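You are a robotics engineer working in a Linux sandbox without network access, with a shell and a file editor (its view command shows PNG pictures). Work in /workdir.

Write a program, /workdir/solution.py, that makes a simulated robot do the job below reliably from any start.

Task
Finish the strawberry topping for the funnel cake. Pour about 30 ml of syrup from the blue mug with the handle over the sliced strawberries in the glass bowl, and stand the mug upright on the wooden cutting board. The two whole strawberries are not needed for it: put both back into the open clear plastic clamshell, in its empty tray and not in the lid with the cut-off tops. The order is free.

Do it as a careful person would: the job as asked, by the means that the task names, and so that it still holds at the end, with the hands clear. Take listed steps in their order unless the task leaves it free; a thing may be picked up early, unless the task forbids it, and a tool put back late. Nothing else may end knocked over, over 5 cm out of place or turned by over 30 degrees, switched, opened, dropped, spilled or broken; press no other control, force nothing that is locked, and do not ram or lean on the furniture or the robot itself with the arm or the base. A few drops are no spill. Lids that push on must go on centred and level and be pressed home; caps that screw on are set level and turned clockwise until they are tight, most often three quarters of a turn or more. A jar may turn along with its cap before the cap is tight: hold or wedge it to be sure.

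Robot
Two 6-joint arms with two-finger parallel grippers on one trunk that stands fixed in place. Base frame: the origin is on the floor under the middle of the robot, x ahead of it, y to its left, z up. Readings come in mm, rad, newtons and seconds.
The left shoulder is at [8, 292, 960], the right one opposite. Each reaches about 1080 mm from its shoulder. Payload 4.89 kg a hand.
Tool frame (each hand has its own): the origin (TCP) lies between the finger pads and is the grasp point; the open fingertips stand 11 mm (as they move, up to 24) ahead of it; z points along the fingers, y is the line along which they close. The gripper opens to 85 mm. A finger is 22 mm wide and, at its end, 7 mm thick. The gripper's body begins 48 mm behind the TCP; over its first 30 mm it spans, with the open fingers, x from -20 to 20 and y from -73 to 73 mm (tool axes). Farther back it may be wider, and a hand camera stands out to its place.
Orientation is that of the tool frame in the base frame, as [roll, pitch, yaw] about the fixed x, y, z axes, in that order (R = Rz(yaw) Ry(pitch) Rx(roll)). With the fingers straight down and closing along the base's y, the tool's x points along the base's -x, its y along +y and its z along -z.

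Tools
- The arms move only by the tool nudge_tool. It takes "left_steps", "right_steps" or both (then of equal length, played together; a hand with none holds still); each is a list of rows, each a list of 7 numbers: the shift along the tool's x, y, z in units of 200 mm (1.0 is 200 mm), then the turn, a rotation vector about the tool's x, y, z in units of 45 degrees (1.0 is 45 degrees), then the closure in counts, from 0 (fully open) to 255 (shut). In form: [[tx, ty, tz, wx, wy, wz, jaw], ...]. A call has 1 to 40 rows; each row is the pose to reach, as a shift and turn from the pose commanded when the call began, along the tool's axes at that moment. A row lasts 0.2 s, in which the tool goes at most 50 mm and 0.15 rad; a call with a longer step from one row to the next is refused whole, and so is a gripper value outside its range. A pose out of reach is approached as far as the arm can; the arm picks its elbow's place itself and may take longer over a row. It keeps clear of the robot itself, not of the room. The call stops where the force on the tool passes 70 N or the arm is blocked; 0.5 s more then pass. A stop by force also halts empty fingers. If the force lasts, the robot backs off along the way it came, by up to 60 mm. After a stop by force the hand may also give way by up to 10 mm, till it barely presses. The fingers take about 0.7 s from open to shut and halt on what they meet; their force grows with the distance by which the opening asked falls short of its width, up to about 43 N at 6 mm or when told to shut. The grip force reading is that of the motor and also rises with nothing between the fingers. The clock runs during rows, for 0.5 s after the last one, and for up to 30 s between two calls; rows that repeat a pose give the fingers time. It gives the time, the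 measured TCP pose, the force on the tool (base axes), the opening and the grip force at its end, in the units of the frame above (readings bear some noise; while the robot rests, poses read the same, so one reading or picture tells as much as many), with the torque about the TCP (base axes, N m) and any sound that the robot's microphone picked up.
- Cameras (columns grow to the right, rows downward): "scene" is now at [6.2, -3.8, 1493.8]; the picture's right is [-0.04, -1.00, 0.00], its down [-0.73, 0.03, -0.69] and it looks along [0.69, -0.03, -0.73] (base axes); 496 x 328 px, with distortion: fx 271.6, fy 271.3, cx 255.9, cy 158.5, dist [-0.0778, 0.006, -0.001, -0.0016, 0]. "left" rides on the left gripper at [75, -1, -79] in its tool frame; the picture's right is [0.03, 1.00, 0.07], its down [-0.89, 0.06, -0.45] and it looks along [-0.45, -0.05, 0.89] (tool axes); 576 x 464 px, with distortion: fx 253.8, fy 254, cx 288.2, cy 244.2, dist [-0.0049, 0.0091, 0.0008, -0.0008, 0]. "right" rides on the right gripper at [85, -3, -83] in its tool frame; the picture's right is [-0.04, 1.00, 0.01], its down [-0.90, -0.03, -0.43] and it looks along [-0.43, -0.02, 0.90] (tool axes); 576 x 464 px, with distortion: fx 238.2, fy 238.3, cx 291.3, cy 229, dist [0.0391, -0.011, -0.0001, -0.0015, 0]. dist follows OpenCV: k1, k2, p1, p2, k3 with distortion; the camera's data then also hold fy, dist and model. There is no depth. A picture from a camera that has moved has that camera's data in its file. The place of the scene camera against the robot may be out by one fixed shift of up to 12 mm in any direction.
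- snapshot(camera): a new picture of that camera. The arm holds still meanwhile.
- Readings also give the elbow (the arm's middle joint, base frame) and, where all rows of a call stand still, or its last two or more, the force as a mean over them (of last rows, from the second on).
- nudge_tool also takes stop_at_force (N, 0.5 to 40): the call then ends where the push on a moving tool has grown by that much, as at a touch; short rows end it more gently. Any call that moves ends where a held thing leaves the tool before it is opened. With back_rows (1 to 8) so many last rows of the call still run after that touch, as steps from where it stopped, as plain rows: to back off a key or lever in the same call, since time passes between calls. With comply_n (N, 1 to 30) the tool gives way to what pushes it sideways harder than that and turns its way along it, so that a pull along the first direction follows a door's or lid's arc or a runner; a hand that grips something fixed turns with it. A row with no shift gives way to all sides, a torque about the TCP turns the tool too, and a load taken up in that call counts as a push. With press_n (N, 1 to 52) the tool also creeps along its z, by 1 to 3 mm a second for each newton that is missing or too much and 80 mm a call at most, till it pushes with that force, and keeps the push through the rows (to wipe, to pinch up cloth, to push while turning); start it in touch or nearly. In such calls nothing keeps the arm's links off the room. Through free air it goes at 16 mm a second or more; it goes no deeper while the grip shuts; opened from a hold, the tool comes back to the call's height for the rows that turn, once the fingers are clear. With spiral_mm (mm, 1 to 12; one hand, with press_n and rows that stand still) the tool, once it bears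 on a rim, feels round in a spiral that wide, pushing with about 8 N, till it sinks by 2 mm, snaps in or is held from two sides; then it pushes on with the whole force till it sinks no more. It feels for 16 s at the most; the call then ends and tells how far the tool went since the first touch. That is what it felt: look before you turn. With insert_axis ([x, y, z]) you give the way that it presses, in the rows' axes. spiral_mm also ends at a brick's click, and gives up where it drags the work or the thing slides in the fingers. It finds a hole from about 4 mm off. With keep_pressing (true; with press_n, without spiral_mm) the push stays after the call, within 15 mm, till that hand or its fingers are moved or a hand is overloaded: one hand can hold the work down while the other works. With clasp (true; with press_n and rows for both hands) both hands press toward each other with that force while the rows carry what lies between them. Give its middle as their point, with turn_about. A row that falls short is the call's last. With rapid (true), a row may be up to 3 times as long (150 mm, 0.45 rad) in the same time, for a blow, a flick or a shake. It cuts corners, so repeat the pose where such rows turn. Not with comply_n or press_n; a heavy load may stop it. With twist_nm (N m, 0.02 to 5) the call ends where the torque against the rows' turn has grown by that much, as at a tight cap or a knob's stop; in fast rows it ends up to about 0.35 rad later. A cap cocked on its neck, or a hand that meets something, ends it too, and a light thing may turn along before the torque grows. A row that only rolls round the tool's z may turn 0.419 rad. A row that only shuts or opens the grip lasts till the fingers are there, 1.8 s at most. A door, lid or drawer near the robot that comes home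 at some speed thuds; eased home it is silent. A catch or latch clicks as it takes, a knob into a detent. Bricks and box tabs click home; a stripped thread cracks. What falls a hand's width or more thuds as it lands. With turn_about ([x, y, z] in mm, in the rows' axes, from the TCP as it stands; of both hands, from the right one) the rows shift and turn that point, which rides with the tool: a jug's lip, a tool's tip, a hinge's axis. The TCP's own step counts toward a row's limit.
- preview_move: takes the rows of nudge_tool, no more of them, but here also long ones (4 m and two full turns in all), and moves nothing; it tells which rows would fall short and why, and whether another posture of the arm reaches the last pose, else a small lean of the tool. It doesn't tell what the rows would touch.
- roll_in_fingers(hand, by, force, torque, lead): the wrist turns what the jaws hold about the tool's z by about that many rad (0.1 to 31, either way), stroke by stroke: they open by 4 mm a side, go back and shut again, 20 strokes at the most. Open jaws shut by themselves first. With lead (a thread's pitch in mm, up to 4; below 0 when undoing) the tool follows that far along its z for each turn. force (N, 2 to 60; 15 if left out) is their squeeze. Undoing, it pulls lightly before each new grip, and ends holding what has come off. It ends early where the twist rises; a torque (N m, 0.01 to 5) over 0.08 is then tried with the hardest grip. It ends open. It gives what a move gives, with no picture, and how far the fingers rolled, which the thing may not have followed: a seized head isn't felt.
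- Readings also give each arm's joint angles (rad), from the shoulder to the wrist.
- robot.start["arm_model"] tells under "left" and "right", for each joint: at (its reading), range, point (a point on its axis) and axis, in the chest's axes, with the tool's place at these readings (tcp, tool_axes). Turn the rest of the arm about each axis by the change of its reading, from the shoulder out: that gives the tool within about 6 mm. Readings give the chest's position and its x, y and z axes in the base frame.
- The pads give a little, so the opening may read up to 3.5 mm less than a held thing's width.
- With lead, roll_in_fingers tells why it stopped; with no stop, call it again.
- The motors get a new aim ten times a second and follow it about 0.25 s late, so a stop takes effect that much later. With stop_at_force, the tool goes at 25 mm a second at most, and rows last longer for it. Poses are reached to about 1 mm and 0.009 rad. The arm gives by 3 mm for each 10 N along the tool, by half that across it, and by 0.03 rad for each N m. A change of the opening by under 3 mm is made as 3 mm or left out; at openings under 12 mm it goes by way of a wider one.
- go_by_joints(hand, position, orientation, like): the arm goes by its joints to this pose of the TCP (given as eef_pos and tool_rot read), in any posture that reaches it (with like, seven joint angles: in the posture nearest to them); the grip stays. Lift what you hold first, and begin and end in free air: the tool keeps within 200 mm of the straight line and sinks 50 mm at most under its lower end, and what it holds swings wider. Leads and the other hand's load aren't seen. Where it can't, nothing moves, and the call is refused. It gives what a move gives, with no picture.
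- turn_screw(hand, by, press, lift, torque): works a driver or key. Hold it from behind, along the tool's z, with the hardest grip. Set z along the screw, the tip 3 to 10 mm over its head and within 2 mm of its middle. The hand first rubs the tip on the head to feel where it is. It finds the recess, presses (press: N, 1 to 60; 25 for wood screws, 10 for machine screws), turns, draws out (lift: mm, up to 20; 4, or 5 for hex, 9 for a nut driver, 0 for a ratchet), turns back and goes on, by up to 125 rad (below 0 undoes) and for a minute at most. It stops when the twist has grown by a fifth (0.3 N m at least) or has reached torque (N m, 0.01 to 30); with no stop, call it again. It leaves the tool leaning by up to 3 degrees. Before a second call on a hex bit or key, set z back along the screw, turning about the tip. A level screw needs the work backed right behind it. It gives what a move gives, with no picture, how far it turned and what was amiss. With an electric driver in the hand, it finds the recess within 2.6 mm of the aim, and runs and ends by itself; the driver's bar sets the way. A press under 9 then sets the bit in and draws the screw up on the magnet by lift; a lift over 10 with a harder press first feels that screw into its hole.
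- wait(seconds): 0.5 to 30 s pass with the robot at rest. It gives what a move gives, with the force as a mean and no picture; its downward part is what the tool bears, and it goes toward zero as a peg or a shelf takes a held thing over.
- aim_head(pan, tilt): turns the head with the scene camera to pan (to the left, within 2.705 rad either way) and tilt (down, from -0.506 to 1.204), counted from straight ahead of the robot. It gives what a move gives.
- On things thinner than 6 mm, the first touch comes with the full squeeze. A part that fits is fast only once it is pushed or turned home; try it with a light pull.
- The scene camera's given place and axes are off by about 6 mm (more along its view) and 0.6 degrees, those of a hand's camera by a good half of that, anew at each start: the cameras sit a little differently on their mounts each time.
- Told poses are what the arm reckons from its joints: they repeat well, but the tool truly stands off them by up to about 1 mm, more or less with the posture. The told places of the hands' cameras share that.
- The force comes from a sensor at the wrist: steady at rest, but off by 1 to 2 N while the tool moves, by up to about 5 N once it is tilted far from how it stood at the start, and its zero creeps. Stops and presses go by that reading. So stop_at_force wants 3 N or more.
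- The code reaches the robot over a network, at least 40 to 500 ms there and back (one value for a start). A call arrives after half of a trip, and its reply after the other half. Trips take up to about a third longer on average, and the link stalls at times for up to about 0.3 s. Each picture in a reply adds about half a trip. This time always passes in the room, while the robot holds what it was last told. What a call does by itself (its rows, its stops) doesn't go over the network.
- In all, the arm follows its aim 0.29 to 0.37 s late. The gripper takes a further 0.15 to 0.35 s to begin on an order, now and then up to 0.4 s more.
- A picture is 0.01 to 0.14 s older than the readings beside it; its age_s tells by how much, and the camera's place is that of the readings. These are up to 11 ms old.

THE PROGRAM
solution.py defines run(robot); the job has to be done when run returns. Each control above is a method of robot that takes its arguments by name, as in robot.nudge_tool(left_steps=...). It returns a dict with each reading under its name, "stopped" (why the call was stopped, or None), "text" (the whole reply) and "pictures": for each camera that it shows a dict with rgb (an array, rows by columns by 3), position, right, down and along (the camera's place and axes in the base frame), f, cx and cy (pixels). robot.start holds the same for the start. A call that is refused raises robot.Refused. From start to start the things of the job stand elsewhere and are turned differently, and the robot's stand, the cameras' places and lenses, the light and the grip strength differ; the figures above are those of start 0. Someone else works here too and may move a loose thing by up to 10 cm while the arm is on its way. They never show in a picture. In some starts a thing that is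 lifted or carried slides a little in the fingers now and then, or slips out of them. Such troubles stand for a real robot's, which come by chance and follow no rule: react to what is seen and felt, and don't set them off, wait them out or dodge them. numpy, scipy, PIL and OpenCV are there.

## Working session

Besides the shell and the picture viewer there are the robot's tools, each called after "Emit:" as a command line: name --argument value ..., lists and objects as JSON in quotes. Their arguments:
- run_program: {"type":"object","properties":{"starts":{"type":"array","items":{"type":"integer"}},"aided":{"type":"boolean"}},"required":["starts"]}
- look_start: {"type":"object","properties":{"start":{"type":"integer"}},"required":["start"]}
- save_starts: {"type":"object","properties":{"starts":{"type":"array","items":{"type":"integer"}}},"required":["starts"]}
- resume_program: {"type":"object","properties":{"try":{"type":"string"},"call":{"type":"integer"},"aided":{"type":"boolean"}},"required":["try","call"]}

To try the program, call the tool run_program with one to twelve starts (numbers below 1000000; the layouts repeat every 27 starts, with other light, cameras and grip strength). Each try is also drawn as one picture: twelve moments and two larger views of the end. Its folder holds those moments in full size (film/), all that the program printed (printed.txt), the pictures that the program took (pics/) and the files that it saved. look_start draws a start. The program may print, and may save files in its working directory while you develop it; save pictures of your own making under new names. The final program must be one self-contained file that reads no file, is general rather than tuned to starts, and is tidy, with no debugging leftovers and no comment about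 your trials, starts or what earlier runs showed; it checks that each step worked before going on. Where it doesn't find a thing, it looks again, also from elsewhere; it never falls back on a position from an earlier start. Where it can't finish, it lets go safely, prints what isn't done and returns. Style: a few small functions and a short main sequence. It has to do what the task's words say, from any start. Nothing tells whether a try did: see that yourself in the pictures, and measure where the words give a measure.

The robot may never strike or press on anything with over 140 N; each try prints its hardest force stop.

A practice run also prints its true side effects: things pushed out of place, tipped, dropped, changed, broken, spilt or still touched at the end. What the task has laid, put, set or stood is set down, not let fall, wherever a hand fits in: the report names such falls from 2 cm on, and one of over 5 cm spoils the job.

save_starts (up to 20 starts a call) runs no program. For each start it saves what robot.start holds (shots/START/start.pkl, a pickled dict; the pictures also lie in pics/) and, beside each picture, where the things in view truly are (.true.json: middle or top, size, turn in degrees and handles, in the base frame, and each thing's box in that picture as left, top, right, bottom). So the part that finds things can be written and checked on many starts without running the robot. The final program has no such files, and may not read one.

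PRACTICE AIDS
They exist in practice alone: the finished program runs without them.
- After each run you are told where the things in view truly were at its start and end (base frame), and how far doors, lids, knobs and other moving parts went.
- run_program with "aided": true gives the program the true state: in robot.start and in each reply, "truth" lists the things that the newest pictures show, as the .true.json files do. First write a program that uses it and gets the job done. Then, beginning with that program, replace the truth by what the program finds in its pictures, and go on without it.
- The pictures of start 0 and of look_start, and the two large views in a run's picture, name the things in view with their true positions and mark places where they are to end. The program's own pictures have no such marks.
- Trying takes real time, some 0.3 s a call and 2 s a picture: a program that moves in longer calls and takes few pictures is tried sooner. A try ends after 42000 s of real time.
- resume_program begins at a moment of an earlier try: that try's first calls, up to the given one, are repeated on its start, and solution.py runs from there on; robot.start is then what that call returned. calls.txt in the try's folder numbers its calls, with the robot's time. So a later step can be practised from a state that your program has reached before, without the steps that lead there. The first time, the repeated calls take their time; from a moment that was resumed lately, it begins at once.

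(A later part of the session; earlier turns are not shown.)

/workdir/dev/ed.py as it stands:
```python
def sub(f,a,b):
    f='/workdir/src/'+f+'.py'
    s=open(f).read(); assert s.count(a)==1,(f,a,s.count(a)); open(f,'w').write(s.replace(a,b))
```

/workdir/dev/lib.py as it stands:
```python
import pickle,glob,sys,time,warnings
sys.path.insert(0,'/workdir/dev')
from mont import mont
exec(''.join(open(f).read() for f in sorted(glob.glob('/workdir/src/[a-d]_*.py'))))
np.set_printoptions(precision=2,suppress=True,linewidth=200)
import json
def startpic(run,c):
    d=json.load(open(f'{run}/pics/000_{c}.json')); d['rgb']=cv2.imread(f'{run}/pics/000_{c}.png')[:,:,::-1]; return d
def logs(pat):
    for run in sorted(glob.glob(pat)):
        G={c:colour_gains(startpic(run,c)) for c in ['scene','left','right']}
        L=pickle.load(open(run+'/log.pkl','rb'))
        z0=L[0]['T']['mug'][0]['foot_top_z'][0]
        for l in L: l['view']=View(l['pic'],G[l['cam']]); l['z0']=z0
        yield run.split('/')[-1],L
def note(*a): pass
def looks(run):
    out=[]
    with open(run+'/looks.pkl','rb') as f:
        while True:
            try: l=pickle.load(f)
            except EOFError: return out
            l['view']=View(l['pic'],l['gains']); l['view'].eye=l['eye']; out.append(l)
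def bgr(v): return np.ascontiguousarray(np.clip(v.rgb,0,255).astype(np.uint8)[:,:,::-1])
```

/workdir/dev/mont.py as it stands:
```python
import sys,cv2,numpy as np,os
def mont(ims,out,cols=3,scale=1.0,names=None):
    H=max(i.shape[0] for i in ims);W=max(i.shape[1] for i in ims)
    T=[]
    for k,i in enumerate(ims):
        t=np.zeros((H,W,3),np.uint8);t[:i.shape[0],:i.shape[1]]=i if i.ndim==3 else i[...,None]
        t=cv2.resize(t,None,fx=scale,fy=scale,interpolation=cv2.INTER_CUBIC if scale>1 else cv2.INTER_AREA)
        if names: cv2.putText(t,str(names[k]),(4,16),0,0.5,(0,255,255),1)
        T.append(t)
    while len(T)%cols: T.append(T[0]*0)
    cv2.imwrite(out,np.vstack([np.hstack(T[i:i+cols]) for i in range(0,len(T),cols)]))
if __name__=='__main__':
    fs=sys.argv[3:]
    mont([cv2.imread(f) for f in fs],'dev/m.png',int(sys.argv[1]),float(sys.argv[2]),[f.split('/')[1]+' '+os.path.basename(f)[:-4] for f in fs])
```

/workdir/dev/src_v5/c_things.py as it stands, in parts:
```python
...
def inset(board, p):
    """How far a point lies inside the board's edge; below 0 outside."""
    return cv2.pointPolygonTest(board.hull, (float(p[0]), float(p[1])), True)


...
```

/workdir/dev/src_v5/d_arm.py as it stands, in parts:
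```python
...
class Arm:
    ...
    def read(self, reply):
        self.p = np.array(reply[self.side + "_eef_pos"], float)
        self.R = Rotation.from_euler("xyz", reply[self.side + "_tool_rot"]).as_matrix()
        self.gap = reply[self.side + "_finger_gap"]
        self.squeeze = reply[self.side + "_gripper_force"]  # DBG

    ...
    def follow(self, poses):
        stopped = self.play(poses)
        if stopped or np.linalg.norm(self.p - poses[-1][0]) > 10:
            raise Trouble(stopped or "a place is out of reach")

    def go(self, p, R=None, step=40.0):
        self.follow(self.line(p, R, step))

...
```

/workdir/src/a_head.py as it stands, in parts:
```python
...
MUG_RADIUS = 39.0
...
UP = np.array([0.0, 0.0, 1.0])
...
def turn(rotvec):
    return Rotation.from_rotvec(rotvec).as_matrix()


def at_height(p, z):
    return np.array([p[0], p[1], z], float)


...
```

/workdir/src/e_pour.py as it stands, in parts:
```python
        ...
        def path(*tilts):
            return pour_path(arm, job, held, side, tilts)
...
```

Emit:
run_program --starts '[216,217,218,220,221,222,223,224,225,226,227,228]' --aided true

```text
start 216: the program ran to its end; ended at 109 s after 53 calls; force stops 0; side effects: spilled 29 ml or g; mug is still touched; something was spilt; picture: runs/030_start216/film.png
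truly, at the start (base frame, mm): mug middle [547.0, -404.0, 950.0], turned -129.0 degrees; glass bowl middle [888.0, -92.0, 946.0], turned -89.0 degrees; cutting board top [802.0, -123.0, 920.0], turned -89.0 degrees; strawberry middle [598.0, 18.0, 915.0], turned -89.0 degrees; strawberry clamshell middle [1086.0, 354.0, 921.0], turned 104.0 degrees; strawberry middle [588.0, 357.0, 923.0], turned 79.0 degrees
truly, at the end (base frame, mm): mug middle [399.0, -716.0, 1277.0], turned -106.0 degrees; glass bowl middle [888.0, -92.0, 946.0], turned -89.0 degrees; strawberry middle [598.0, 18.0, 915.0], turned -89.0 degrees; strawberry clamshell middle [1086.0, 354.0, 921.0], turned 104.0 degrees; strawberry middle [588.0, 357.0, 923.0], turned 79.0 degrees
truly, parts that move: top utensil unit drawer slides from 0 (shut) to 475 (open) mm: 0 at the start, 0 to 0 on the way, 0 at the end
FULL 132.4 GAUGE 27.2 AXIS 0.3
DEV GUARD stopped the run

start 217: the program ran to its end; ended at 106 s after 53 calls; force stops 0; side effects: spilled 27 ml or g; mug is still touched; something was spilt; picture: runs/030_start217/film.png
truly, at the start (base frame, mm): mug middle [634.0, -481.0, 939.0], turned -90.0 degrees; glass bowl middle [863.0, -68.0, 935.0], turned -87.0 degrees; cutting board top [778.0, -102.0, 910.0], turned -87.0 degrees; strawberry middle [569.0, 32.0, 904.0], turned -87.0 degrees; strawberry clamshell middle [688.0, 274.0, 910.0], turned 116.0 degrees; strawberry middle [407.0, 223.0, 913.0], turned -158.0 degrees; strawberry top middle [589.0, 332.0, 902.0], turned 96.0 degrees; strawberry top middle [562.0, 383.0, 904.0], turned 99.0 degrees; strawberry top middle [586.0, 390.0, 913.0], turned 81.0 degrees; strawberry top middle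 [607.0, 366.0, 902.0], turned 100.0 degrees; strawberry top middle [644.0, 356.0, 902.0], turned 107.0 degrees; clamshell lid middle [633.0, 388.0, 905.0], turned to 180.0 degrees (shut 0.0, open 180.0); strawberry top middle [622.0, 403.0, 903.0], turned 86.0 degrees; strawberry top middle [645.0, 388.0, 898.0], turned 163.0 degrees
truly, at the end (base frame, mm): mug middle [406.0, -715.0, 1272.0], turned -72.0 degrees; glass bowl middle [863.0, -68.0, 935.0], turned -87.0 degrees; cutting board top [778.0, -102.0, 910.0], turned -87.0 degrees; strawberry middle [569.0, 32.0, 904.0], turned -87.0 degrees; strawberry clamshell middle [688.0, 274.0, 910.0], turned 116.0 degrees; strawberry middle [407.0, 223.0, 913.0], turned -158.0 degrees; strawberry top middle [562.0, 383.0, 904.0], turned 99.0 degrees; strawberry top middle [586.0, 390.0, 913.0], turned 81.0 degrees
truly, parts that move: clamshell lid turns from 0 (shut) to 180 (open) degrees: 180 at the start, 180 to 180 on the way, 180 at the end; top utensil unit drawer slides from 0 (shut) to 475 (open) mm: 0 at the start, 0 to 0 on the way, 0 at the end; second utensil unit drawer slides from 0 (shut) to 475 (open) mm: 0 at the start, 0 to 0 on the way, 0 at the end
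FULL 109.3 GAUGE 28.9 AXIS 1.1
DEV GUARD stopped the run

start 218: the program ran to its end; ended at 104 s after 63 calls; force stops 0; side effects: spilled 28 ml or g; mug is still touched; something was spilt; picture: runs/030_start218/film.png
truly, at the start (base frame, mm): mug middle [414.0, -450.0, 944.0], turned 93.0 degrees; glass bowl middle [796.0, -201.0, 940.0], turned -97.0 degrees; cutting board top [706.0, -221.0, 914.0], turned -97.0 degrees; strawberry middle [522.0, -54.0, 909.0], turned -97.0 degrees; strawberry clamshell middle [1033.0, 179.0, 915.0], turned 19.0 degrees; strawberry middle [525.0, 52.0, 917.0], turned 3.0 degrees
truly, at the end (base frame, mm): mug middle [405.0, -681.0, 1276.0], turned 75.0 degrees; glass bowl middle [796.0, -201.0, 940.0], turned -97.0 degrees; cutting board top [706.0, -221.0, 914.0], turned -97.0 degrees; strawberry middle [522.0, -54.0, 909.0], turned -97.0 degrees; strawberry clamshell middle [1033.0, 179.0, 915.0], turned 19.0 degrees; strawberry middle [525.0, 52.0, 917.0], turned 3.0 degrees
truly, parts that move: top utensil unit drawer slides from 0 (shut) to 475 (open) mm: 0 at the start, 0 to 0 on the way, 0 at the end
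FULL 121.0 GAUGE 27.5 AXIS 0.9
DEV GUARD stopped the run

start 220: the program ran to its end; ended at 652 s after 679 calls; force stops 0; side effects: mug tipped; spilled 133 ml or g; something was spilt; picture: runs/030_start220/film.png
truly, at the start (base frame, mm): mug middle [519.0, -262.0, 941.0], turned 169.0 degrees; glass bowl middle [819.0, -244.0, 936.0], turned -95.0 degrees; cutting board top [730.0, -265.0, 911.0], turned -95.0 degrees; strawberry middle [542.0, -104.0, 906.0], turned -95.0 degrees; strawberry clamshell middle [927.0, 220.0, 912.0], turned -133.0 degrees; strawberry middle [473.0, 27.0, 914.0], turned 144.0 degrees
truly, at the end (base frame, mm): mug middle [558.0, -262.0, 924.0], turned 83.0 degrees; glass bowl middle [819.0, -244.0, 936.0], turned -95.0 degrees; cutting board top [730.0, -265.0, 911.0], turned -95.0 degrees; strawberry middle [542.0, -104.0, 906.0], turned -95.0 degrees; strawberry clamshell middle [927.0, 220.0, 912.0], turned -133.0 degrees; strawberry middle [473.0, 27.0, 914.0], turned 144.0 degrees; sugar dish middle [819.0, -603.0, 916.0], turned -118.0 degrees; teaspoon middle [662.0, -592.0, 900.0], turned 28.0 degrees; strawberry slice middle [784.0, -281.0, 953.0], turned -114.0 degrees; strawberry slice middle [809.0, -277.0, 943.0], turned -10.0 degrees; strawberry slice middle [829.0, -278.0, 946.0], turned -67.0 degrees; strawberry slice middle [784.0, -260.0, 947.0], turned 60.0 degrees; strawberry slice middle [840.0, -273.0, 940.0], turned -24.0 degrees; strawberry slice middle [830.0, -264.0, 948.0], turned 126.0 degrees; kitchen scale tare button middle [976.0, -788.0, 912.0], slid to -0.0 (shut 0.0, open 2.0); strawberry slice middle [834.0, -247.0, 950.0], turned 97.0 degrees
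truly, parts that move: top utensil unit drawer slides from 0 (shut) to 475 (open) mm: 0 at the start, 0 to 0 on the way, 0 at the end; clamshell lid turns from 0 (shut) to 180 (open) degrees: 180 at the start, 180 to 180 on the way, 180 at the end; kitchen scale tare button slides from 0 (shut) to 2 (open) mm: -0 at the start, -0 to -0 on the way, -0 at the end
Trouble: stopped in row 8 (right hand): the held thing left the tool; the commanded pose is now the measured one
Trouble: no upright mug with syrup is in sight
Trouble: no upright mug with syrup is in sight
Trouble: no upright mug with syrup is in sight
Trouble: no upright mug with syrup is in sight
DEV GUARD stopped the run

start 221: the program ran to its end; ended at 86 s after 53 calls; force stops 0; side effects: spilled 33 ml or g; mug is still touched; something was spilt; picture: runs/030_start221/film.png
truly, at the start (base frame, mm): mug middle [448.0, -424.0, 956.0], turned 157.0 degrees; glass bowl middle [817.0, -209.0, 952.0], turned -97.0 degrees; cutting board top [727.0, -228.0, 926.0], turned -97.0 degrees; strawberry middle [544.0, -61.0, 921.0], turned -97.0 degrees; strawberry clamshell middle [759.0, 226.0, 928.0], turned 116.0 degrees; strawberry middle [520.0, 148.0, 929.0], turned 56.0 degrees
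truly, at the end (base frame, mm): mug middle [387.0, -711.0, 1273.0], turned -144.0 degrees; glass bowl middle [817.0, -209.0, 952.0], turned -97.0 degrees; cutting board top [727.0, -228.0, 926.0], turned -97.0 degrees; strawberry middle [544.0, -61.0, 921.0], turned -97.0 degrees; strawberry clamshell middle [759.0, 226.0, 928.0], turned 116.0 degrees; strawberry middle [520.0, 148.0, 929.0], turned 56.0 degrees
truly, parts that move: top utensil unit drawer slides from 0 (shut) to 475 (open) mm: 0 at the start, 0 to 0 on the way, 0 at the end
FULL 112.8 GAUGE 32.7 AXIS 1.1
DEV GUARD stopped the run

start 222: the program ran to its end; ended at 94 s after 53 calls; force stops 0; side effects: spilled 26 ml or g; mug is still touched; something was spilt; picture: runs/030_start222/film.png
truly, at the start (base frame, mm): mug middle [495.0, -182.0, 951.0], turned -175.0 degrees; glass bowl middle [868.0, -136.0, 947.0], turned -86.0 degrees; cutting board top [783.0, -171.0, 922.0], turned -86.0 degrees; strawberry middle [572.0, -40.0, 917.0], turned -86.0 degrees; strawberry clamshell middle [854.0, 291.0, 922.0], turned -101.0 degrees; strawberry middle [670.0, 219.0, 925.0], turned -112.0 degrees
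truly, at the end (base frame, mm): mug middle [387.0, -711.0, 1271.0], turned -134.0 degrees; glass bowl middle [868.0, -136.0, 947.0], turned -86.0 degrees; cutting board top [783.0, -171.0, 922.0], turned -86.0 degrees; strawberry middle [572.0, -40.0, 917.0], turned -86.0 degrees; strawberry clamshell middle [854.0, 291.0, 922.0], turned -101.0 degrees; strawberry middle [670.0, 219.0, 925.0], turned -112.0 degrees
truly, parts that move: clamshell lid turns from 0 (shut) to 180 (open) degrees: 180 at the start, 180 to 180 on the way, 180 at the end
FULL 110.7 GAUGE 28.2 AXIS 0.3
DEV GUARD stopped the run

start 223: the program ran to its end; ended at 114 s after 53 calls; force stops 0; side effects: spilled 27 ml or g; mug is still touched; something was spilt; picture: runs/030_start223/film.png
truly, at the start (base frame, mm): mug middle [559.0, -354.0, 940.0], turned -88.0 degrees; glass bowl middle [868.0, -82.0, 936.0], turned -89.0 degrees; cutting board top [782.0, -114.0, 911.0], turned -89.0 degrees; strawberry middle [577.0, 26.0, 905.0], turned -89.0 degrees; strawberry clamshell middle [683.0, 317.0, 911.0], turned 91.0 degrees; strawberry middle [715.0, 204.0, 914.0], turned -155.0 degrees; strawberry top middle [617.0, 411.0, 903.0], turned 71.0 degrees; strawberry top middle [647.0, 435.0, 904.0], turned 76.0 degrees; strawberry top middle [677.0, 410.0, 904.0], turned 82.0 degrees; strawberry top middle [639.0, 466.0, 915.0], turned 55.0 degrees; strawberry top middle [614.0, 471.0, 903.0], turned 70.0 degrees; clamshell lid middle [680.0, 445.0, 907.0], turned to 178.9 degrees (shut 0.0, open 180.0); strawberry top middle [691.0, 439.0, 900.0], turned 138.0 degrees; strawberry top middle [677.0, 462.0, 905.0], turned 62.0 degrees; strawberry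 slice middle [834.0, -123.0, 957.0], turned -120.0 degrees; strawberry slice middle [827.0, -81.0, 950.0], turned 1.0 degrees
truly, at the end (base frame, mm): mug middle [407.0, -717.0, 1267.0], turned -75.0 degrees; glass bowl middle [868.0, -82.0, 936.0], turned -89.0 degrees; cutting board top [782.0, -114.0, 911.0], turned -89.0 degrees; strawberry middle [577.0, 26.0, 905.0], turned -89.0 degrees; strawberry clamshell middle [683.0, 317.0, 911.0], turned 91.0 degrees; strawberry middle [715.0, 204.0, 914.0], turned -155.0 degrees; strawberry top middle [614.0, 471.0, 903.0], turned 70.0 degrees; strawberry top middle [639.0, 466.0, 915.0], turned 55.0 degrees
truly, parts that move: clamshell lid turns from 0 (shut) to 180 (open) degrees: 178.9 at the start, 178.9 to 178.9 on the way, 178.9 at the end; top utensil unit drawer slides from 0 (shut) to 475 (open) mm: 0 at the start, 0 to 0 on the way, 0 at the end
FULL 128.8 GAUGE 26.5 AXIS 0.4
DEV GUARD stopped the run

start 224: the program ran to its end; ended at 109 s after 62 calls; force stops 0; side effects: spilled 36 ml or g; mug is still touched; something was spilt; picture: runs/030_start224/film.png
truly, at the start (base frame, mm): mug middle [605.0, -447.0, 952.0], turned -27.0 degrees; glass bowl middle [868.0, -143.0, 948.0], turned -93.0 degrees; cutting board top [780.0, -168.0, 922.0], turned -93.0 degrees; strawberry middle [586.0, -13.0, 917.0], turned -93.0 degrees; strawberry clamshell middle [945.0, 225.0, 923.0], turned 10.0 degrees; strawberry middle [723.0, 133.0, 925.0], turned -145.0 degrees
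truly, at the end (base frame, mm): mug middle [418.0, -689.0, 1272.0], turned 30.0 degrees; glass bowl middle [868.0, -143.0, 948.0], turned -93.0 degrees; cutting board top [780.0, -168.0, 922.0], turned -93.0 degrees; strawberry middle [586.0, -13.0, 917.0], turned -93.0 degrees; strawberry clamshell middle [945.0, 225.0, 923.0], turned 10.0 degrees; strawberry middle [723.0, 133.0, 925.0], turned -145.0 degrees
truly, parts that move: top utensil unit drawer slides from 0 (shut) to 475 (open) mm: 0 at the start, 0 to 0 on the way, 0 at the end; kitchen scale tare button slides from 0 (shut) to 2 (open) mm: -0 at the start, -0 to -0 on the way, -0 at the end
FULL 130.4 GAUGE 34.8 AXIS 1.6
DEV GUARD stopped the run

start 225: the program ran to its end; ended at 98 s after 53 calls; force stops 0; side effects: spilled 27 ml or g; mug is still touched; something was spilt; picture: runs/030_start225/film.png
truly, at the start (base frame, mm): mug middle [473.0, -553.0, 952.0], turned -149.0 degrees; glass bowl middle [809.0, -204.0, 948.0], turned -92.0 degrees; cutting board top [722.0, -231.0, 922.0], turned -92.0 degrees; strawberry middle [525.0, -81.0, 917.0], turned -92.0 degrees; strawberry clamshell middle [988.0, 135.0, 923.0], turned 122.0 degrees; strawberry middle [691.0, 84.0, 925.0], turned 73.0 degrees; strawberry slice middle [774.0, -243.0, 968.0], turned -123.0 degrees
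truly, at the end (base frame, mm): mug middle [394.0, -718.0, 1276.0], turned -107.0 degrees; glass bowl middle [809.0, -204.0, 948.0], turned -92.0 degrees; cutting board top [722.0, -231.0, 922.0], turned -92.0 degrees; strawberry middle [525.0, -81.0, 917.0], turned -92.0 degrees; strawberry clamshell middle [988.0, 135.0, 923.0], turned 122.0 degrees; strawberry middle [691.0, 84.0, 925.0], turned 73.0 degrees
truly, parts that move: top utensil unit drawer slides from 0 (shut) to 475 (open) mm: 0 at the start, 0 to 0 on the way, 0 at the end; second utensil unit drawer slides from 0 (shut) to 475 (open) mm: 0 at the start, 0 to 0 on the way, 0 at the end
FULL 109.5 GAUGE 28.9 AXIS 0.1
DEV GUARD stopped the run

start 226: the program ran to its end; ended at 90 s after 53 calls; force stops 0; side effects: spilled 29 ml or g; mug is still touched; something was spilt; picture: runs/030_start226/film.png
truly, at the start (base frame, mm): mug middle [626.0, -268.0, 956.0], turned -54.0 degrees; glass bowl middle [909.0, -23.0, 952.0], turned -85.0 degrees; cutting board top [824.0, -60.0, 927.0], turned -85.0 degrees; strawberry middle [611.0, 67.0, 921.0], turned -85.0 degrees; strawberry clamshell middle [1095.0, 403.0, 927.0], turned -116.0 degrees; strawberry middle [514.0, 328.0, 929.0], turned 106.0 degrees
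truly, at the end (base frame, mm): mug middle [411.0, -715.0, 1273.0], turned -55.0 degrees; glass bowl middle [909.0, -23.0, 952.0], turned -85.0 degrees; cutting board top [824.0, -60.0, 927.0], turned -85.0 degrees; strawberry middle [611.0, 67.0, 921.0], turned -85.0 degrees; strawberry clamshell middle [1095.0, 403.0, 927.0], turned -116.0 degrees; strawberry middle [514.0, 328.0, 929.0], turned 106.0 degrees
FULL 128.8 GAUGE 27.5 AXIS 0.8
DEV GUARD stopped the run

start 227: the program ran to its end; ended at 99 s after 53 calls; force stops 0; side effects: spilled 28 ml or g; mug is still touched; something was spilt; picture: runs/030_start227/film.png
truly, at the start (base frame, mm): mug middle [565.0, -312.0, 940.0], turned 159.0 degrees; glass bowl middle [853.0, -122.0, 936.0], turned -89.0 degrees; cutting board top [766.0, -152.0, 910.0], turned -89.0 degrees; strawberry middle [563.0, -10.0, 905.0], turned -89.0 degrees; strawberry clamshell middle [751.0, 335.0, 911.0], turned -68.0 degrees; strawberry middle [505.0, 20.0, 913.0], turned -25.0 degrees
truly, at the end (base frame, mm): mug middle [404.0, -679.0, 1274.0], turned 79.0 degrees; glass bowl middle [853.0, -122.0, 936.0], turned -89.0 degrees; cutting board top [766.0, -152.0, 910.0], turned -89.0 degrees; strawberry middle [563.0, -10.0, 905.0], turned -89.0 degrees; strawberry clamshell middle [751.0, 335.0, 911.0], turned -68.0 degrees; strawberry middle [505.0, 20.0, 913.0], turned -25.0 degrees
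FULL 110.9 GAUGE 30.7 AXIS 1.5
DEV GUARD stopped the run

start 228: the program ran to its end; ended at 104 s after 53 calls; force stops 0; side effects: spilled 25 ml or g; mug is still touched; something was spilt; picture: runs/030_start228/film.png
truly, at the start (base frame, mm): mug middle [504.0, -223.0, 949.0], turned -9.0 degrees; glass bowl middle [875.0, -170.0, 944.0], turned -93.0 degrees; cutting board top [786.0, -195.0, 919.0], turned -93.0 degrees; strawberry middle [592.0, -41.0, 914.0], turned -93.0 degrees; strawberry clamshell middle [1064.0, 170.0, 920.0], turned -42.0 degrees; strawberry middle [440.0, -30.0, 922.0], turned -94.0 degrees
truly, at the end (base frame, mm): mug middle [408.0, -715.0, 1276.0], turned -60.0 degrees; glass bowl middle [875.0, -170.0, 944.0], turned -93.0 degrees; cutting board top [786.0, -195.0, 919.0], turned -93.0 degrees; strawberry middle [592.0, -41.0, 914.0], turned -93.0 degrees; strawberry clamshell middle [1064.0, 170.0, 920.0], turned -42.0 degrees; strawberry middle [440.0, -30.0, 922.0], turned -94.0 degrees
FULL 128.3 GAUGE 24.6 AXIS 0.4
DEV GUARD stopped the run
```

```bash
cd /workdir; grep -v "^LOOK" runs/030_start220/notes.txt | sed -n 1,75p | cut -c1-230 | tail -42; grep -n "" runs/030_start220/calls.txt | sed -n 30,50p | cut -c1-200
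```

```text
right at [ 573.1 -284.3  998.9] err [-0.3  0.3 -0.3] 79.1 27.1 [-0.279, 0.003, 0.0, 2.087, 2.161, 0.965, 1.695] [-0.9, 0.4, -4.3] None @50s/1min
fit_mug [ 572.9 -284.1 1022.4] [0.5 0.3] 54.08 86 117 @50s/1min
grip [ 0.  -0.2  0.1] 0.12 ml 126.85 @50s/1min
right at [ 573.1 -284.4 1046.3] err [-0.3  0.2  0.3] 79.1 26.7 [-0.279, -0.051, 0.0, 2.005, 2.025, 0.965, 1.695] [-0.2, 0.1, -4.8] None @51s/1min
right at [ 688.1 -342.1 1046.4] err [-30.5  15.4   0.4] 51.6 2.1 [-0.321, 0.223, 0.0, 1.695, 1.962, 0.963, 1.639] [-0.8, 0.4, 0.2] stopped in row 8 (right hand): the held thing left the tool; the commanded pose is now the measured
TROUBLE stopped in row 8 (right hand): the held thing left the tool; the commanded pose is now the measured one @53s/1min
right jaw [14.] 14.0 0.1 @56s/2min
right at [ 687.7 -342.6 1080.2] err [-0.5 -0.2  0.2] 14.0 0.0 [-0.321, 0.199, 0.0, 1.634, 1.876, 0.963, 1.639] [-0.4, -0.1, -0.3] None @57s/3min
right jaw [85] 84.8 0.1 @60s/3min
right at [ 794.  -143.8 1201.6] err [-0.6  0.8 -0.4] 84.8 0.1 [0.01, 0.536, 0.0, 0.885, 1.588, 0.981, 1.869] [-0.4, 0.0, 0.4] None @62s/4min
board [ 815.9 -183.5  911. ] 371.52 393.14 69.97 @62s/4min
right at [ 652.6 -271.9 1259.7] err [-0.  -0.5 -0.3] 84.8 0.1 [-0.113, -0.051, 0.0, 1.566, 2.047, 1.232, 2.623] [0.0, 0.7, 0.3] None @64s/4min
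board [ 811.9 -246.4  911. ] 384.71 528.48 95.04 @64s/4min
right at [ 490.6 -392.6 1203.8] err [-0.2 -0.1  1.8] 84.8 0.1 [-0.616, -0.333, 0.0, 1.782, 1.381, 0.969, 1.452] [-0.5, 0.3, 0.4] None @67s/5min
pool [ 106.7 -326.3  940.5] @67s/5min
pool [ 220.2 -357.8  940.5] @67s/5min
right at [ 484.8 -380.8 1202.1] err [0.3 0.  0.1] 84.8 0.1 [-0.433, -0.55, 0.0, 2.047, 2.018, 1.236, 2.627] [-0.4, 0.4, 0.7] None @69s/5min
pool [ 403.3 -277.5  940.5] @69s/5min
right at [ 397.9 -292.7 1086.2] err [-0.3 -0.6 -0.8] 84.8 0.0 [-0.476, -0.522, 0.0, 2.161, 1.463, 0.984, 1.26] [0.0, -0.1, 0.1] None @72s/5min
pool [ 426.  -323.5  940.5] @72s/6min
right at [ 419.7 -337.6 1087.3] err [ 0.7 -0.3  0.3] 84.8 0.1 [-0.592, -0.497, 0.0, 2.149, 1.482, 0.979, 1.279] [-1.1, 0.5, 0.5] None @74s/6min
right at [ 497.6 -145.3 1201.2] err [-0.2  0.1 -0.8] 84.8 0.0 [0.007, -0.138, 0.0, 1.669, 1.564, 0.969, 1.627] [-0.1, -0.1, -0.1] None @76s/6min
pool [ 317.7 -224.7  940.5] @76s/6min
pool [ 672.8 -265.8  940.5] @76s/6min
right at [ 666.4 -278.  1087.4] err [0.8 1.6 0.4] 84.8 0.0 [-0.22, 0.15, 0.0, 1.688, 1.937, 0.97, 1.742] [-0.5, 0.3, 0.3] None @80s/7min
pool [  79.3 -171.4  940.5] @80s/7min
right at [ 486.1 -139.1 1201.8] err [-0.6 -1.  -0.2] 84.8 0.0 [0.185, -0.311, 0.0, 1.927, 2.175, 1.304, 2.74] [-0.2, 0.2, 0.3] None @83s/7min
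pool [162.4  68.1 940.5] @83s/7min
right at [ 362.1 -392.6 1201.4] err [ 0.9  0.2 -0.6] 84.8 0.1 [-0.935, -0.623, 0.0, 1.873, 0.944, 1.026, 1.031] [-0.3, 0.4, 0.1] None @85s/7min
pool [  94.9 -366.2  940.5] @85s/7min
pool [ 504.  -328.   940.5] @85s/7min
right at [ 495.7 -341.5 1086.4] err [-0.6 -0.1 -0.6] 84.8 0.0 [-0.483, -0.298, 0.0, 2.063, 1.712, 0.963, 1.475] [-0.7, 0.2, 0.6] None @87s/7min
pool [ 308.3 -348.9  940.5] @87s/7min
right at [ 371.1 -145.4 1202.3] err [0.7 0.1 0.3] 84.8 0.0 [0.01, -0.377, 0.0, 1.808, 1.344, 0.969, 1.419] [0.1, -0.1, -0.3] None @90s/8min
pool [ -36.4 -275.2  940.5] @90s/8min
pool [ 310.1 -167.5  940.5] @90s/8min
right at [ 359.1 -140.6 1200.8] err [ 0.8 -0.4 -1.2] 84.8 0.1 [0.188, -0.604, 0.0, 2.072, 1.974, 1.215, 2.588] [-0.2, 0.2, 0.7] None @93s/8min
pool [ 308.8 -167.5  940.5] @93s/8min
pool [ 496.3 -314.1  940.5] @93s/8min
right at [ 488.6 -328.1 1087.6] err [-0.4 -0.3  0.6] 84.8 0.1 [-0.461, -0.309, 0.0, 2.066, 1.695, 0.962, 1.459] [-0.3, 1.0, 0.5] None @95s/8min
right at [ 790.3 -393.  1202.5] err [-0.  -0.9  0.5] 84.8 0.1 [-0.34, 0.386, 0.0, 1.101, 1.637, 0.981, 1.838] [-0.5, 0.1, 0.5] None @99s/9min
right at [ 784.  -380.8 1202.2] err [-0.5 -0.5  0.2] 84.8 0.1 [-0.197, 0.227, 0.0, 1.424, 2.246, 1.379, 2.875] [-0.4, 0.5, 0.9] None @101s/9min
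30:30 35.0 s nudge_tool
31:31 35.1 s snapshot
32:32 37.1 s nudge_tool
33:33 40.3 s nudge_tool
34:34 40.4 s snapshot
35:35 42.6 s nudge_tool
36:36 42.6 s snapshot
37:37 44.3 s nudge_tool
38:38 48.3 s nudge_tool
39:39 49.6 s nudge_tool
40:40 49.6 s snapshot
41:41 51.2 s nudge_tool
42:42 53.3 s nudge_tool
43:43 54.4 s wait
44:44 56.0 s nudge_tool
45:45 57.3 s nudge_tool
46:46 59.7 s nudge_tool
47:47 59.8 s preview_move
48:48 61.8 s nudge_tool
49:49 61.9 s snapshot
50:50 64.1 s nudge_tool
```

View /workdir/runs/030_start220/film.png

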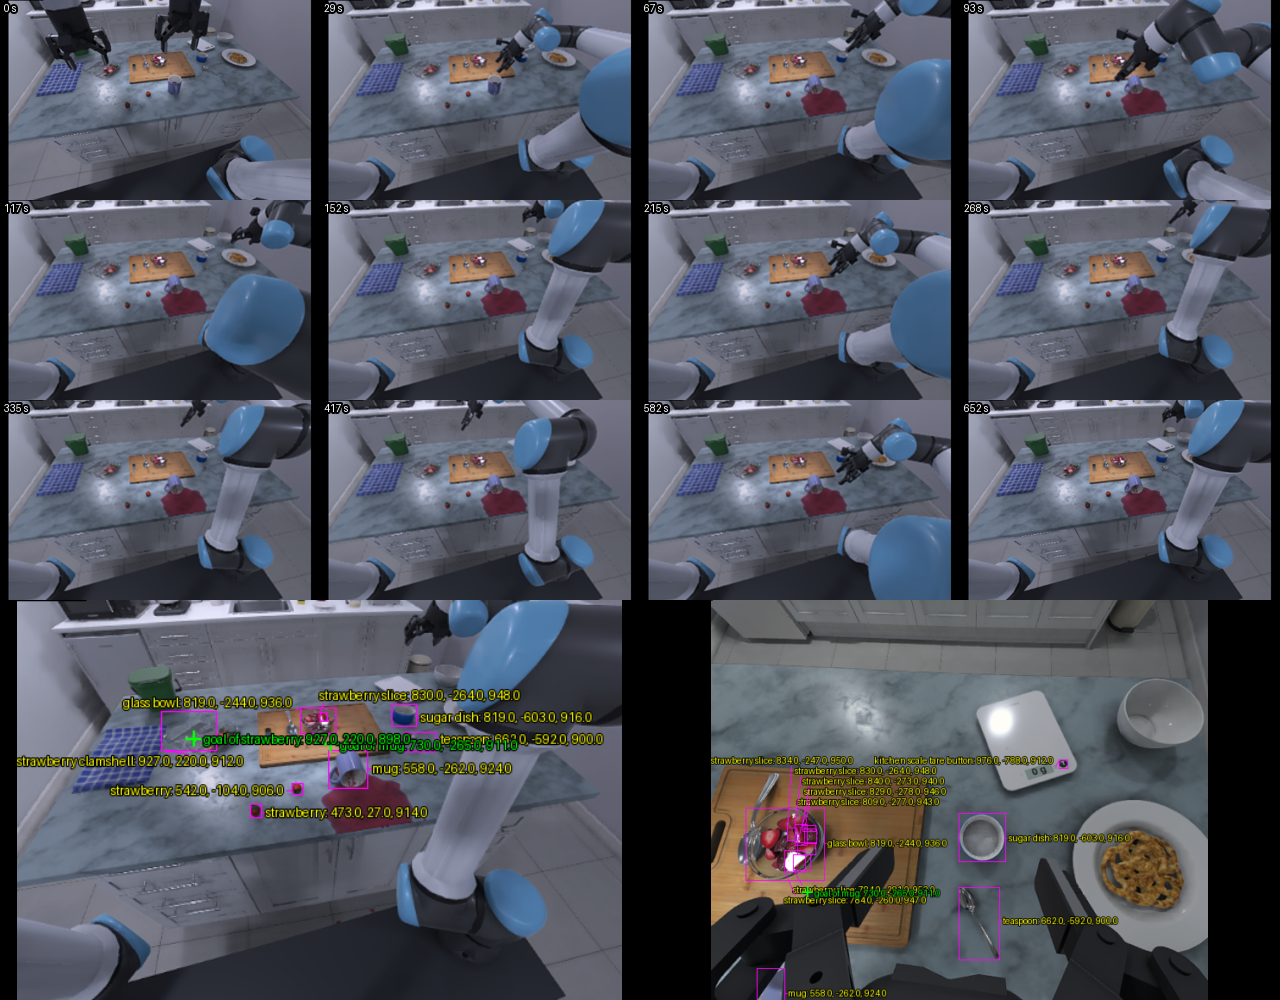

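```bash
cd /workdir && ls shots | head -3 && cat > dev/t51.py <<'EOF'
from lib import *
S=pickle.load(open(sorted(glob.glob('shots/*/start.pkl'))[0],'rb')); M=S['arm_model']['right']
def FK(q):
    R=np.eye(3)
    for a,q0,qq in zip(M['axis'],M['at'],q): R=R@turn(np.array(a)*(qq-q0))
    return R
SP={216:29,217:27,218:28,221:33,222:26,223:27,224:36,225:27,226:29,227:28,228:25}
rows=[]
for run in sorted(glob.glob(sys.argv[1])):
    N=open(run+'/notes.txt').read().splitlines()
    K=[i for i,l in enumerate(N) if l.startswith('bowl at')]
    if len(K)!=1: continue
    k=K[0]; tilt=np.radians(float(N[k].split()[8])); side=float(N[k].split()[4])
    J=lambda l: np.array(l.split('[')[3].split(']')[0].split(','),float)
    c=max(i for i in range(k) if N[i].startswith('right jaw [0]'))
    pick=J([l for l in N[:c] if l.startswith('right at')][-1]); end=J([l for l in N[k:] if l.startswith('right at')][0])
    ax=FK(end)@FK(pick).T@UP; got=np.arccos(ax[2])
    F=lambda l:(np.array(l.split('[')[2].split(']')[0].split(),float),float(l.split(']')[2].split()[0]))
    b=[F(l) for l in N[:k] if l.startswith('fit_mug')][-4:]; a=[F(l) for l in N[k:] if l.startswith('fit_mug')][0]
    def axis_at(i):
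        q=J([l for l in N[:i] if l.startswith('right at')][-1]); v=np.r_[np.radians(F(N[i])[0]),1]
        return np.arccos((FK(end)@FK(q).T@v)[2])-got
    I=[i for i,l in enumerate(N) if l.startswith('fit_mug')]; I=[i for i in I if i<k][-4:]+[i for i in I if i>k][:1]
    A=np.array([axis_at(i) for i in I])
    s=SP.get(int(run.split('start')[1]),0)
    print(run[5:],s,'gauge %.1f'%(3.1*(a[1]-np.mean([x[1] for x in b]))),'side',side,'tilt %.1f'%np.degrees(tilt),'pose err ml %.1f'%((got-tilt)/.0034),'axis ml',np.round(A/.0034,1),[x[1] for x in b],N[k].split()[-1],[l.split()[-1] for l in N[k:] if l.startswith('right at')][:2])
EOF
python3 dev/t51.py 'runs/030*'
```

```text
0
1
10
030_start216 29 gauge 27.4 side 1.01 tilt 61.8 pose err ml 0.5 axis ml [-2.5 -2.5 -3.4 -2.2 -3.1] [52.31, 52.24, 52.21, 52.1] @86s/2min ['@94s/5min', '@100s/6min']
030_start217 27 gauge 28.9 side 1.01 tilt 66.3 pose err ml 5.4 axis ml [ 1.1  0.6 -4.4 -5.  -2.6] [59.65, 59.83, 59.64, 59.84] @84s/2min ['@92s/4min', '@98s/6min']
030_start218 28 gauge 27.7 side 1.01 tilt 64.0 pose err ml -0.2 axis ml [-1.6 -2.1 -1.8 -2.1 -5. ] [55.95, 56.0, 55.79, 55.86] @83s/2min ['@91s/4min', '@97s/6min']
030_start221 33 gauge 32.5 side 1.01 tilt 65.7 pose err ml 0.5 axis ml [-1.4 -1.4 -1.9 -2.5  4.1] [58.58, 58.67, 58.97, 58.56] @66s/2min ['@73s/4min', '@79s/5min']
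030_start222 26 gauge 26.6 side 1.01 tilt 66.1 pose err ml -2.6 axis ml [ 0.5 -0.4 -1.2 -1.5  1.6] [58.93, 59.64, 60.49, 60.04] @73s/2min ['@81s/4min', '@87s/6min']
030_start223 27 gauge 26.6 side 1.01 tilt 62.5 pose err ml -0.9 axis ml [-1.5 -1.1 -1.4 -1.  -2.9] [53.44, 53.49, 53.36, 53.47] @90s/2min ['@99s/4min', '@105s/6min']
030_start224 36 gauge 34.6 side 1.01 tilt 62.2 pose err ml -0.2 axis ml [ 0.5  0.3 -0.3  3.6  5.6] [52.88, 53.0, 53.01, 53.24] @88s/2min ['@96s/5min', '@102s/6min']
030_start225 27 gauge 29.1 side 1.01 tilt 66.3 pose err ml -0.8 axis ml [-1.2 -0.7 -0.5 -0.2 -0.3] [59.7, 59.64, 59.55, 59.6] @76s/2min ['@84s/4min', '@90s/6min']
030_start226 29 gauge 27.7 side 1.01 tilt 62.5 pose err ml 2.4 axis ml [-3.2 -3.4 -4.8 -3.7 -6.5] [53.57, 53.35, 53.21, 53.51] @70s/2min ['@77s/4min', '@83s/6min']
030_start227 28 gauge 30.7 side 1.01 tilt 66.0 pose err ml -2.1 axis ml [-1.9 -1.9  0.6 -0.5  1. ] [59.23, 59.24, 59.19, 59.33] @77s/2min ['@86s/4min', '@92s/6min']
030_start228 25 gauge 24.4 side 1.01 tilt 62.6 pose err ml -2.9 axis ml [-1.4 -1.5 -1.3 -1.7  1.1] [53.59, 53.63, 53.88, 53.58] @82s/2min ['@90s/4min', '@96s/6min']
```

```bash
cd /workdir && sed 's/end=J(\[l for l in N\[k:\] if l.startswith(.right at.)\]\[0\])/end=J([l for l in N[k:] if l.startswith("right at")][1])/' dev/t51.py > dev/t52.py && python3 dev/t52.py 'runs/0[12]5*' | cut -c1-120
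```

```text
015_start111 0 gauge 24.3 side 1.01 tilt 61.5 pose err ml 1.5 axis ml [ 0.3  0.  -1.2 -1.6  1.4] [52.31, 52.25, 52.09, 5
015_start114 0 gauge 32.2 side 1.01 tilt 67.9 pose err ml -0.3 axis ml [-0.4 -0.9 -1.3 -0.9  0.2] [61.68, 61.53, 61.99, 
015_start116 0 gauge 26.1 side 1.01 tilt 61.1 pose err ml -1.6 axis ml [ 1.1  0.2 -0.9 -0.1  0.8] [50.43, 51.24, 51.43, 
015_start122 0 gauge 27.5 side 1.01 tilt 65.3 pose err ml 0.5 axis ml [-1.6 -2.  -0.7  1.  -3. ] [58.25, 58.21, 58.27, 5
015_start123 0 gauge 32.2 side 1.01 tilt 65.2 pose err ml 4.6 axis ml [-0.2 -0.1 -6.  -6.4 -3.8] [57.22, 57.27, 57.39, 5
015_start124 0 gauge 34.3 side 1.01 tilt 64.7 pose err ml -0.2 axis ml [-1.  -1.  -1.5 -0.6 -0.9] [54.9, 54.83, 54.97, 5
015_start54 0 gauge 21.4 side 1.01 tilt 62.9 pose err ml 0.5 axis ml [-1.6 -0.9 -4.8 -5.  -2.8] [54.31, 54.25, 54.05, 53
015_start61 0 gauge 26.0 side 1.01 tilt 59.9 pose err ml 1.6 axis ml [ 1.6  1.9  0.9  1.1 -9.2] [48.86, 48.91, 48.84, 49
015_start64 0 gauge 22.2 side 1.01 tilt 64.2 pose err ml -0.4 axis ml [-1.9 -2.3 -2.3 -1.5 -4.1] [55.75, 55.68, 55.64, 5
015_start66 0 gauge 23.3 side 1.01 tilt 60.6 pose err ml 0.2 axis ml [ 0.6  0.6 -0.6 -0.2  0.6] [50.27, 50.32, 50.66, 50
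015_start82 0 gauge 25.9 side 1.01 tilt 62.9 pose err ml 0.4 axis ml [ 0.2 -1.1 -0.3 -0.9 -0.3] [54.44, 54.66, 54.49, 54
025_start189 0 gauge 25.2 side 1.01 tilt 66.1 pose err ml 0.4 axis ml [-0.4 -0.2 -1.  -1.5 -0.9] [60.54, 60.65, 60.57, 6
025_start190 0 gauge 22.8 side 1.01 tilt 65.7 pose err ml -1.7 axis ml [-0.6 -1.6 -2.7 -2.2 -2.1] [59.47, 59.74, 59.81, 
025_start191 0 gauge 20.0 side 1.01 tilt 63.0 pose err ml -0.4 axis ml [-4.2 -4.2 -3.1 -3.8 -4.1] [54.55, 54.53, 54.24, 
025_start193 0 gauge 27.9 side 1.01 tilt 65.5 pose err ml 1.7 axis ml [-1.9 -1.9 -2.5 -1.6 -0.5] [58.25, 58.37, 57.88, 5
025_start196 0 gauge 24.5 side 1.01 tilt 59.3 pose err ml 0.1 axis ml [-0.2 -0.7 -0.6 -0.5  2.3] [48.46, 48.44, 48.57, 4
025_start197 0 gauge 23.7 side 1.01 tilt 61.5 pose err ml -1.8 axis ml [ 1.3  1.5 -0.2 -1.   2.8] [52.05, 52.08, 52.13, 
025_start198 0 gauge 21.7 side 1.01 tilt 62.6 pose err ml 0.6 axis ml [-3.1 -2.6 -5.1 -5.2 -4.6] [55.1, 55.05, 55.12, 55
025_start199 0 gauge 27.7 side 1.01 tilt 64.9 pose err ml 1.3 axis ml [0.6 0.6 0.2 0.4 0.4] [56.11, 56.18, 56.0, 55.41] 
025_start202 0 gauge 27.1 side 1.01 tilt 67.1 pose err ml -1.1 axis ml [ 2.   1.5  0.6 -0.4  1.3] [60.23, 60.54, 60.46, 
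025_start204 0 gauge 27.8 side 1.01 tilt 62.7 pose err ml 2.5 axis ml [-0.3 -1.2 -2.4 -1.8  0.6] [53.26, 53.88, 54.03, 5
025_start205 0 gauge 33.2 side 1.01 tilt 65.6 pose err ml 1.3 axis ml [1.5 0.8 1.2 0.2 3. ] [57.17, 57.03, 57.23, 56.36]
```

```bash
cd /workdir && cat > dev/e2.py <<'EOF'
import sys; sys.path.insert(0,'dev')
from ed import sub
sub('a_head','OVERTILT = 0.005  ','OVERTILT = 0.01   ')
sub('e_pour','level=turn([0, sag if abs(sag) > 0.02 else 0, 0]),','level=turn([0, sag, 0]),')
sub('e_pour','''    """Carries the mug low over the counter, and raises it at the board if it still sits firm."""''','''    """Carries the mug low, over the board's edge if it still sits firm, and raises it by the bowl."""''')
sub('e_pour','''    edge = next((p for p in way if inset(job.board, p) > -MUG_RADIUS - 30), way[-1])
''','''    edge, inside = (next((p for p in way if inset(job.board, p) > margin), way[-1])
                    for margin in (-MUG_RADIUS - 30, MUG_RADIUS))
''')
sub('e_pour','''    arm.go(at_height(edge, end[2]), R, step=15)
''','''    arm.go(inside + 45 * UP, R, step=20)
    arm.go(at_height(inside, end[2]), R, step=15)
''')
sub('e_pour','''        arm.follow(path(*np.arange(ready, tilt, 0.015), *[tilt] * 15))
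''','''        arm.follow(path(*np.arange(ready, tilt - 0.02, 0.015)))
        arm.follow(path(*[tilt] * 14))
''')
EOF
python3 dev/e2.py && python3 dev/build.py && sed -n '/^def carry_to_bowl/,/^def stand_mug/p' src/e_pour.py && rm -rf dev/src_v6 && cp -r src dev/src_v6
```

```text
1027 lines
def carry_to_bowl(arm, job, grip):
    """Carries the mug low, over the board's edge if it still sits firm, and raises it by the bowl."""
    R = tool_axes(arm.toward(job.bowl, SLANT))
    end = beside_bowl(arm, job.bowl) + (MUG_HEIGHT - MUG_GRIP) * UP
    way = np.linspace(arm.p, at_height(end, arm.p[2]), 80)
    edge, inside = (next((p for p in way if inset(job.board, p) > margin), way[-1])
                    for margin in (-MUG_RADIUS - 30, MUG_RADIUS))
    arm.go(arm.p + 15 * UP, step=5)
    arm.go(arm.p + 20 * UP, R, step=10)
    arm.go(edge + 35 * UP, R, step=20)
    arm.rest = edge, R
    if not check_grip(arm, grip).firm:
        raise Trouble("the mug slid in the fingers")
    arm.go(inside + 45 * UP, R, step=20)
    arm.go(at_height(inside, end[2]), R, step=15)
    arm.go(end, R, step=20)


def pour_path(arm, job, held, side, tilts):
    """Poses that bring the lip from beside the bowl to low over it as the mug tilts."""
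    toward = arm.toward(job.bowl, SLANT)
    way = heading(toward + side)
    first, last = beside_bowl(arm, job.bowl) + MUG_RADIUS * way, job.bowl - LIP_BACK * way
    poses = []
    for tilt in tilts:
        tip = np.cross(UP, way) * tilt
        lip = first + (last - first) * min(tilt / (brim_tilt(job.syrup) - 0.15), 1)
        wall = min(MUG_HEIGHT, (BOWL_RADIUS - LIP_BACK) / max(np.sin(tilt), 0.01))
        lip[2] = job.bowl[2] + CLEARANCE + max(wall * np.cos(tilt), 26)
        poses.append(mug_pose(held, lip - turn(tip) @ way * MUG_RADIUS, toward, tip))
    return poses


def pour(arm, job, held):
    """Tips the mug till it holds the amount asked for less than at first, and rights it."""
    ready = brim_tilt(job.syrup) - 0.15
    tilt = brim_tilt(job.full - POUR_ML) + OVERTILT * (1 + job.portions)
    for side in np.radians([58, 70]):
        def path(*tilts):
            return pour_path(arm, job, held, side, tilts)
        if all(arm.reaches(*pose) for pose in path(ready, tilt)):
            break
    else:
        raise Trouble("the bowl is out of reach")
    back = path(*np.arange(tilt, ready, -0.03), *np.linspace(ready, 0, 16))
    try:
        arm.follow(path(*np.linspace(0, ready, 16)))
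        check_bowl(arm.look().without(arm.p + arm.R @ held.top, MUG_RADIUS), job)
        note('bowl at ready', 'side', side, 'brim', np.degrees(ready + 0.15), 'tilt', np.degrees(tilt))  # DBG
        job.portions += 1
        arm.follow(path(*np.arange(ready, tilt - 0.02, 0.015)))
        arm.follow(path(*[tilt] * 14))
    finally:
        arm.play(back[np.argmin([np.linalg.norm(R - arm.R) for _, R in back]):])


def stand_mug(arm, job, held):
```

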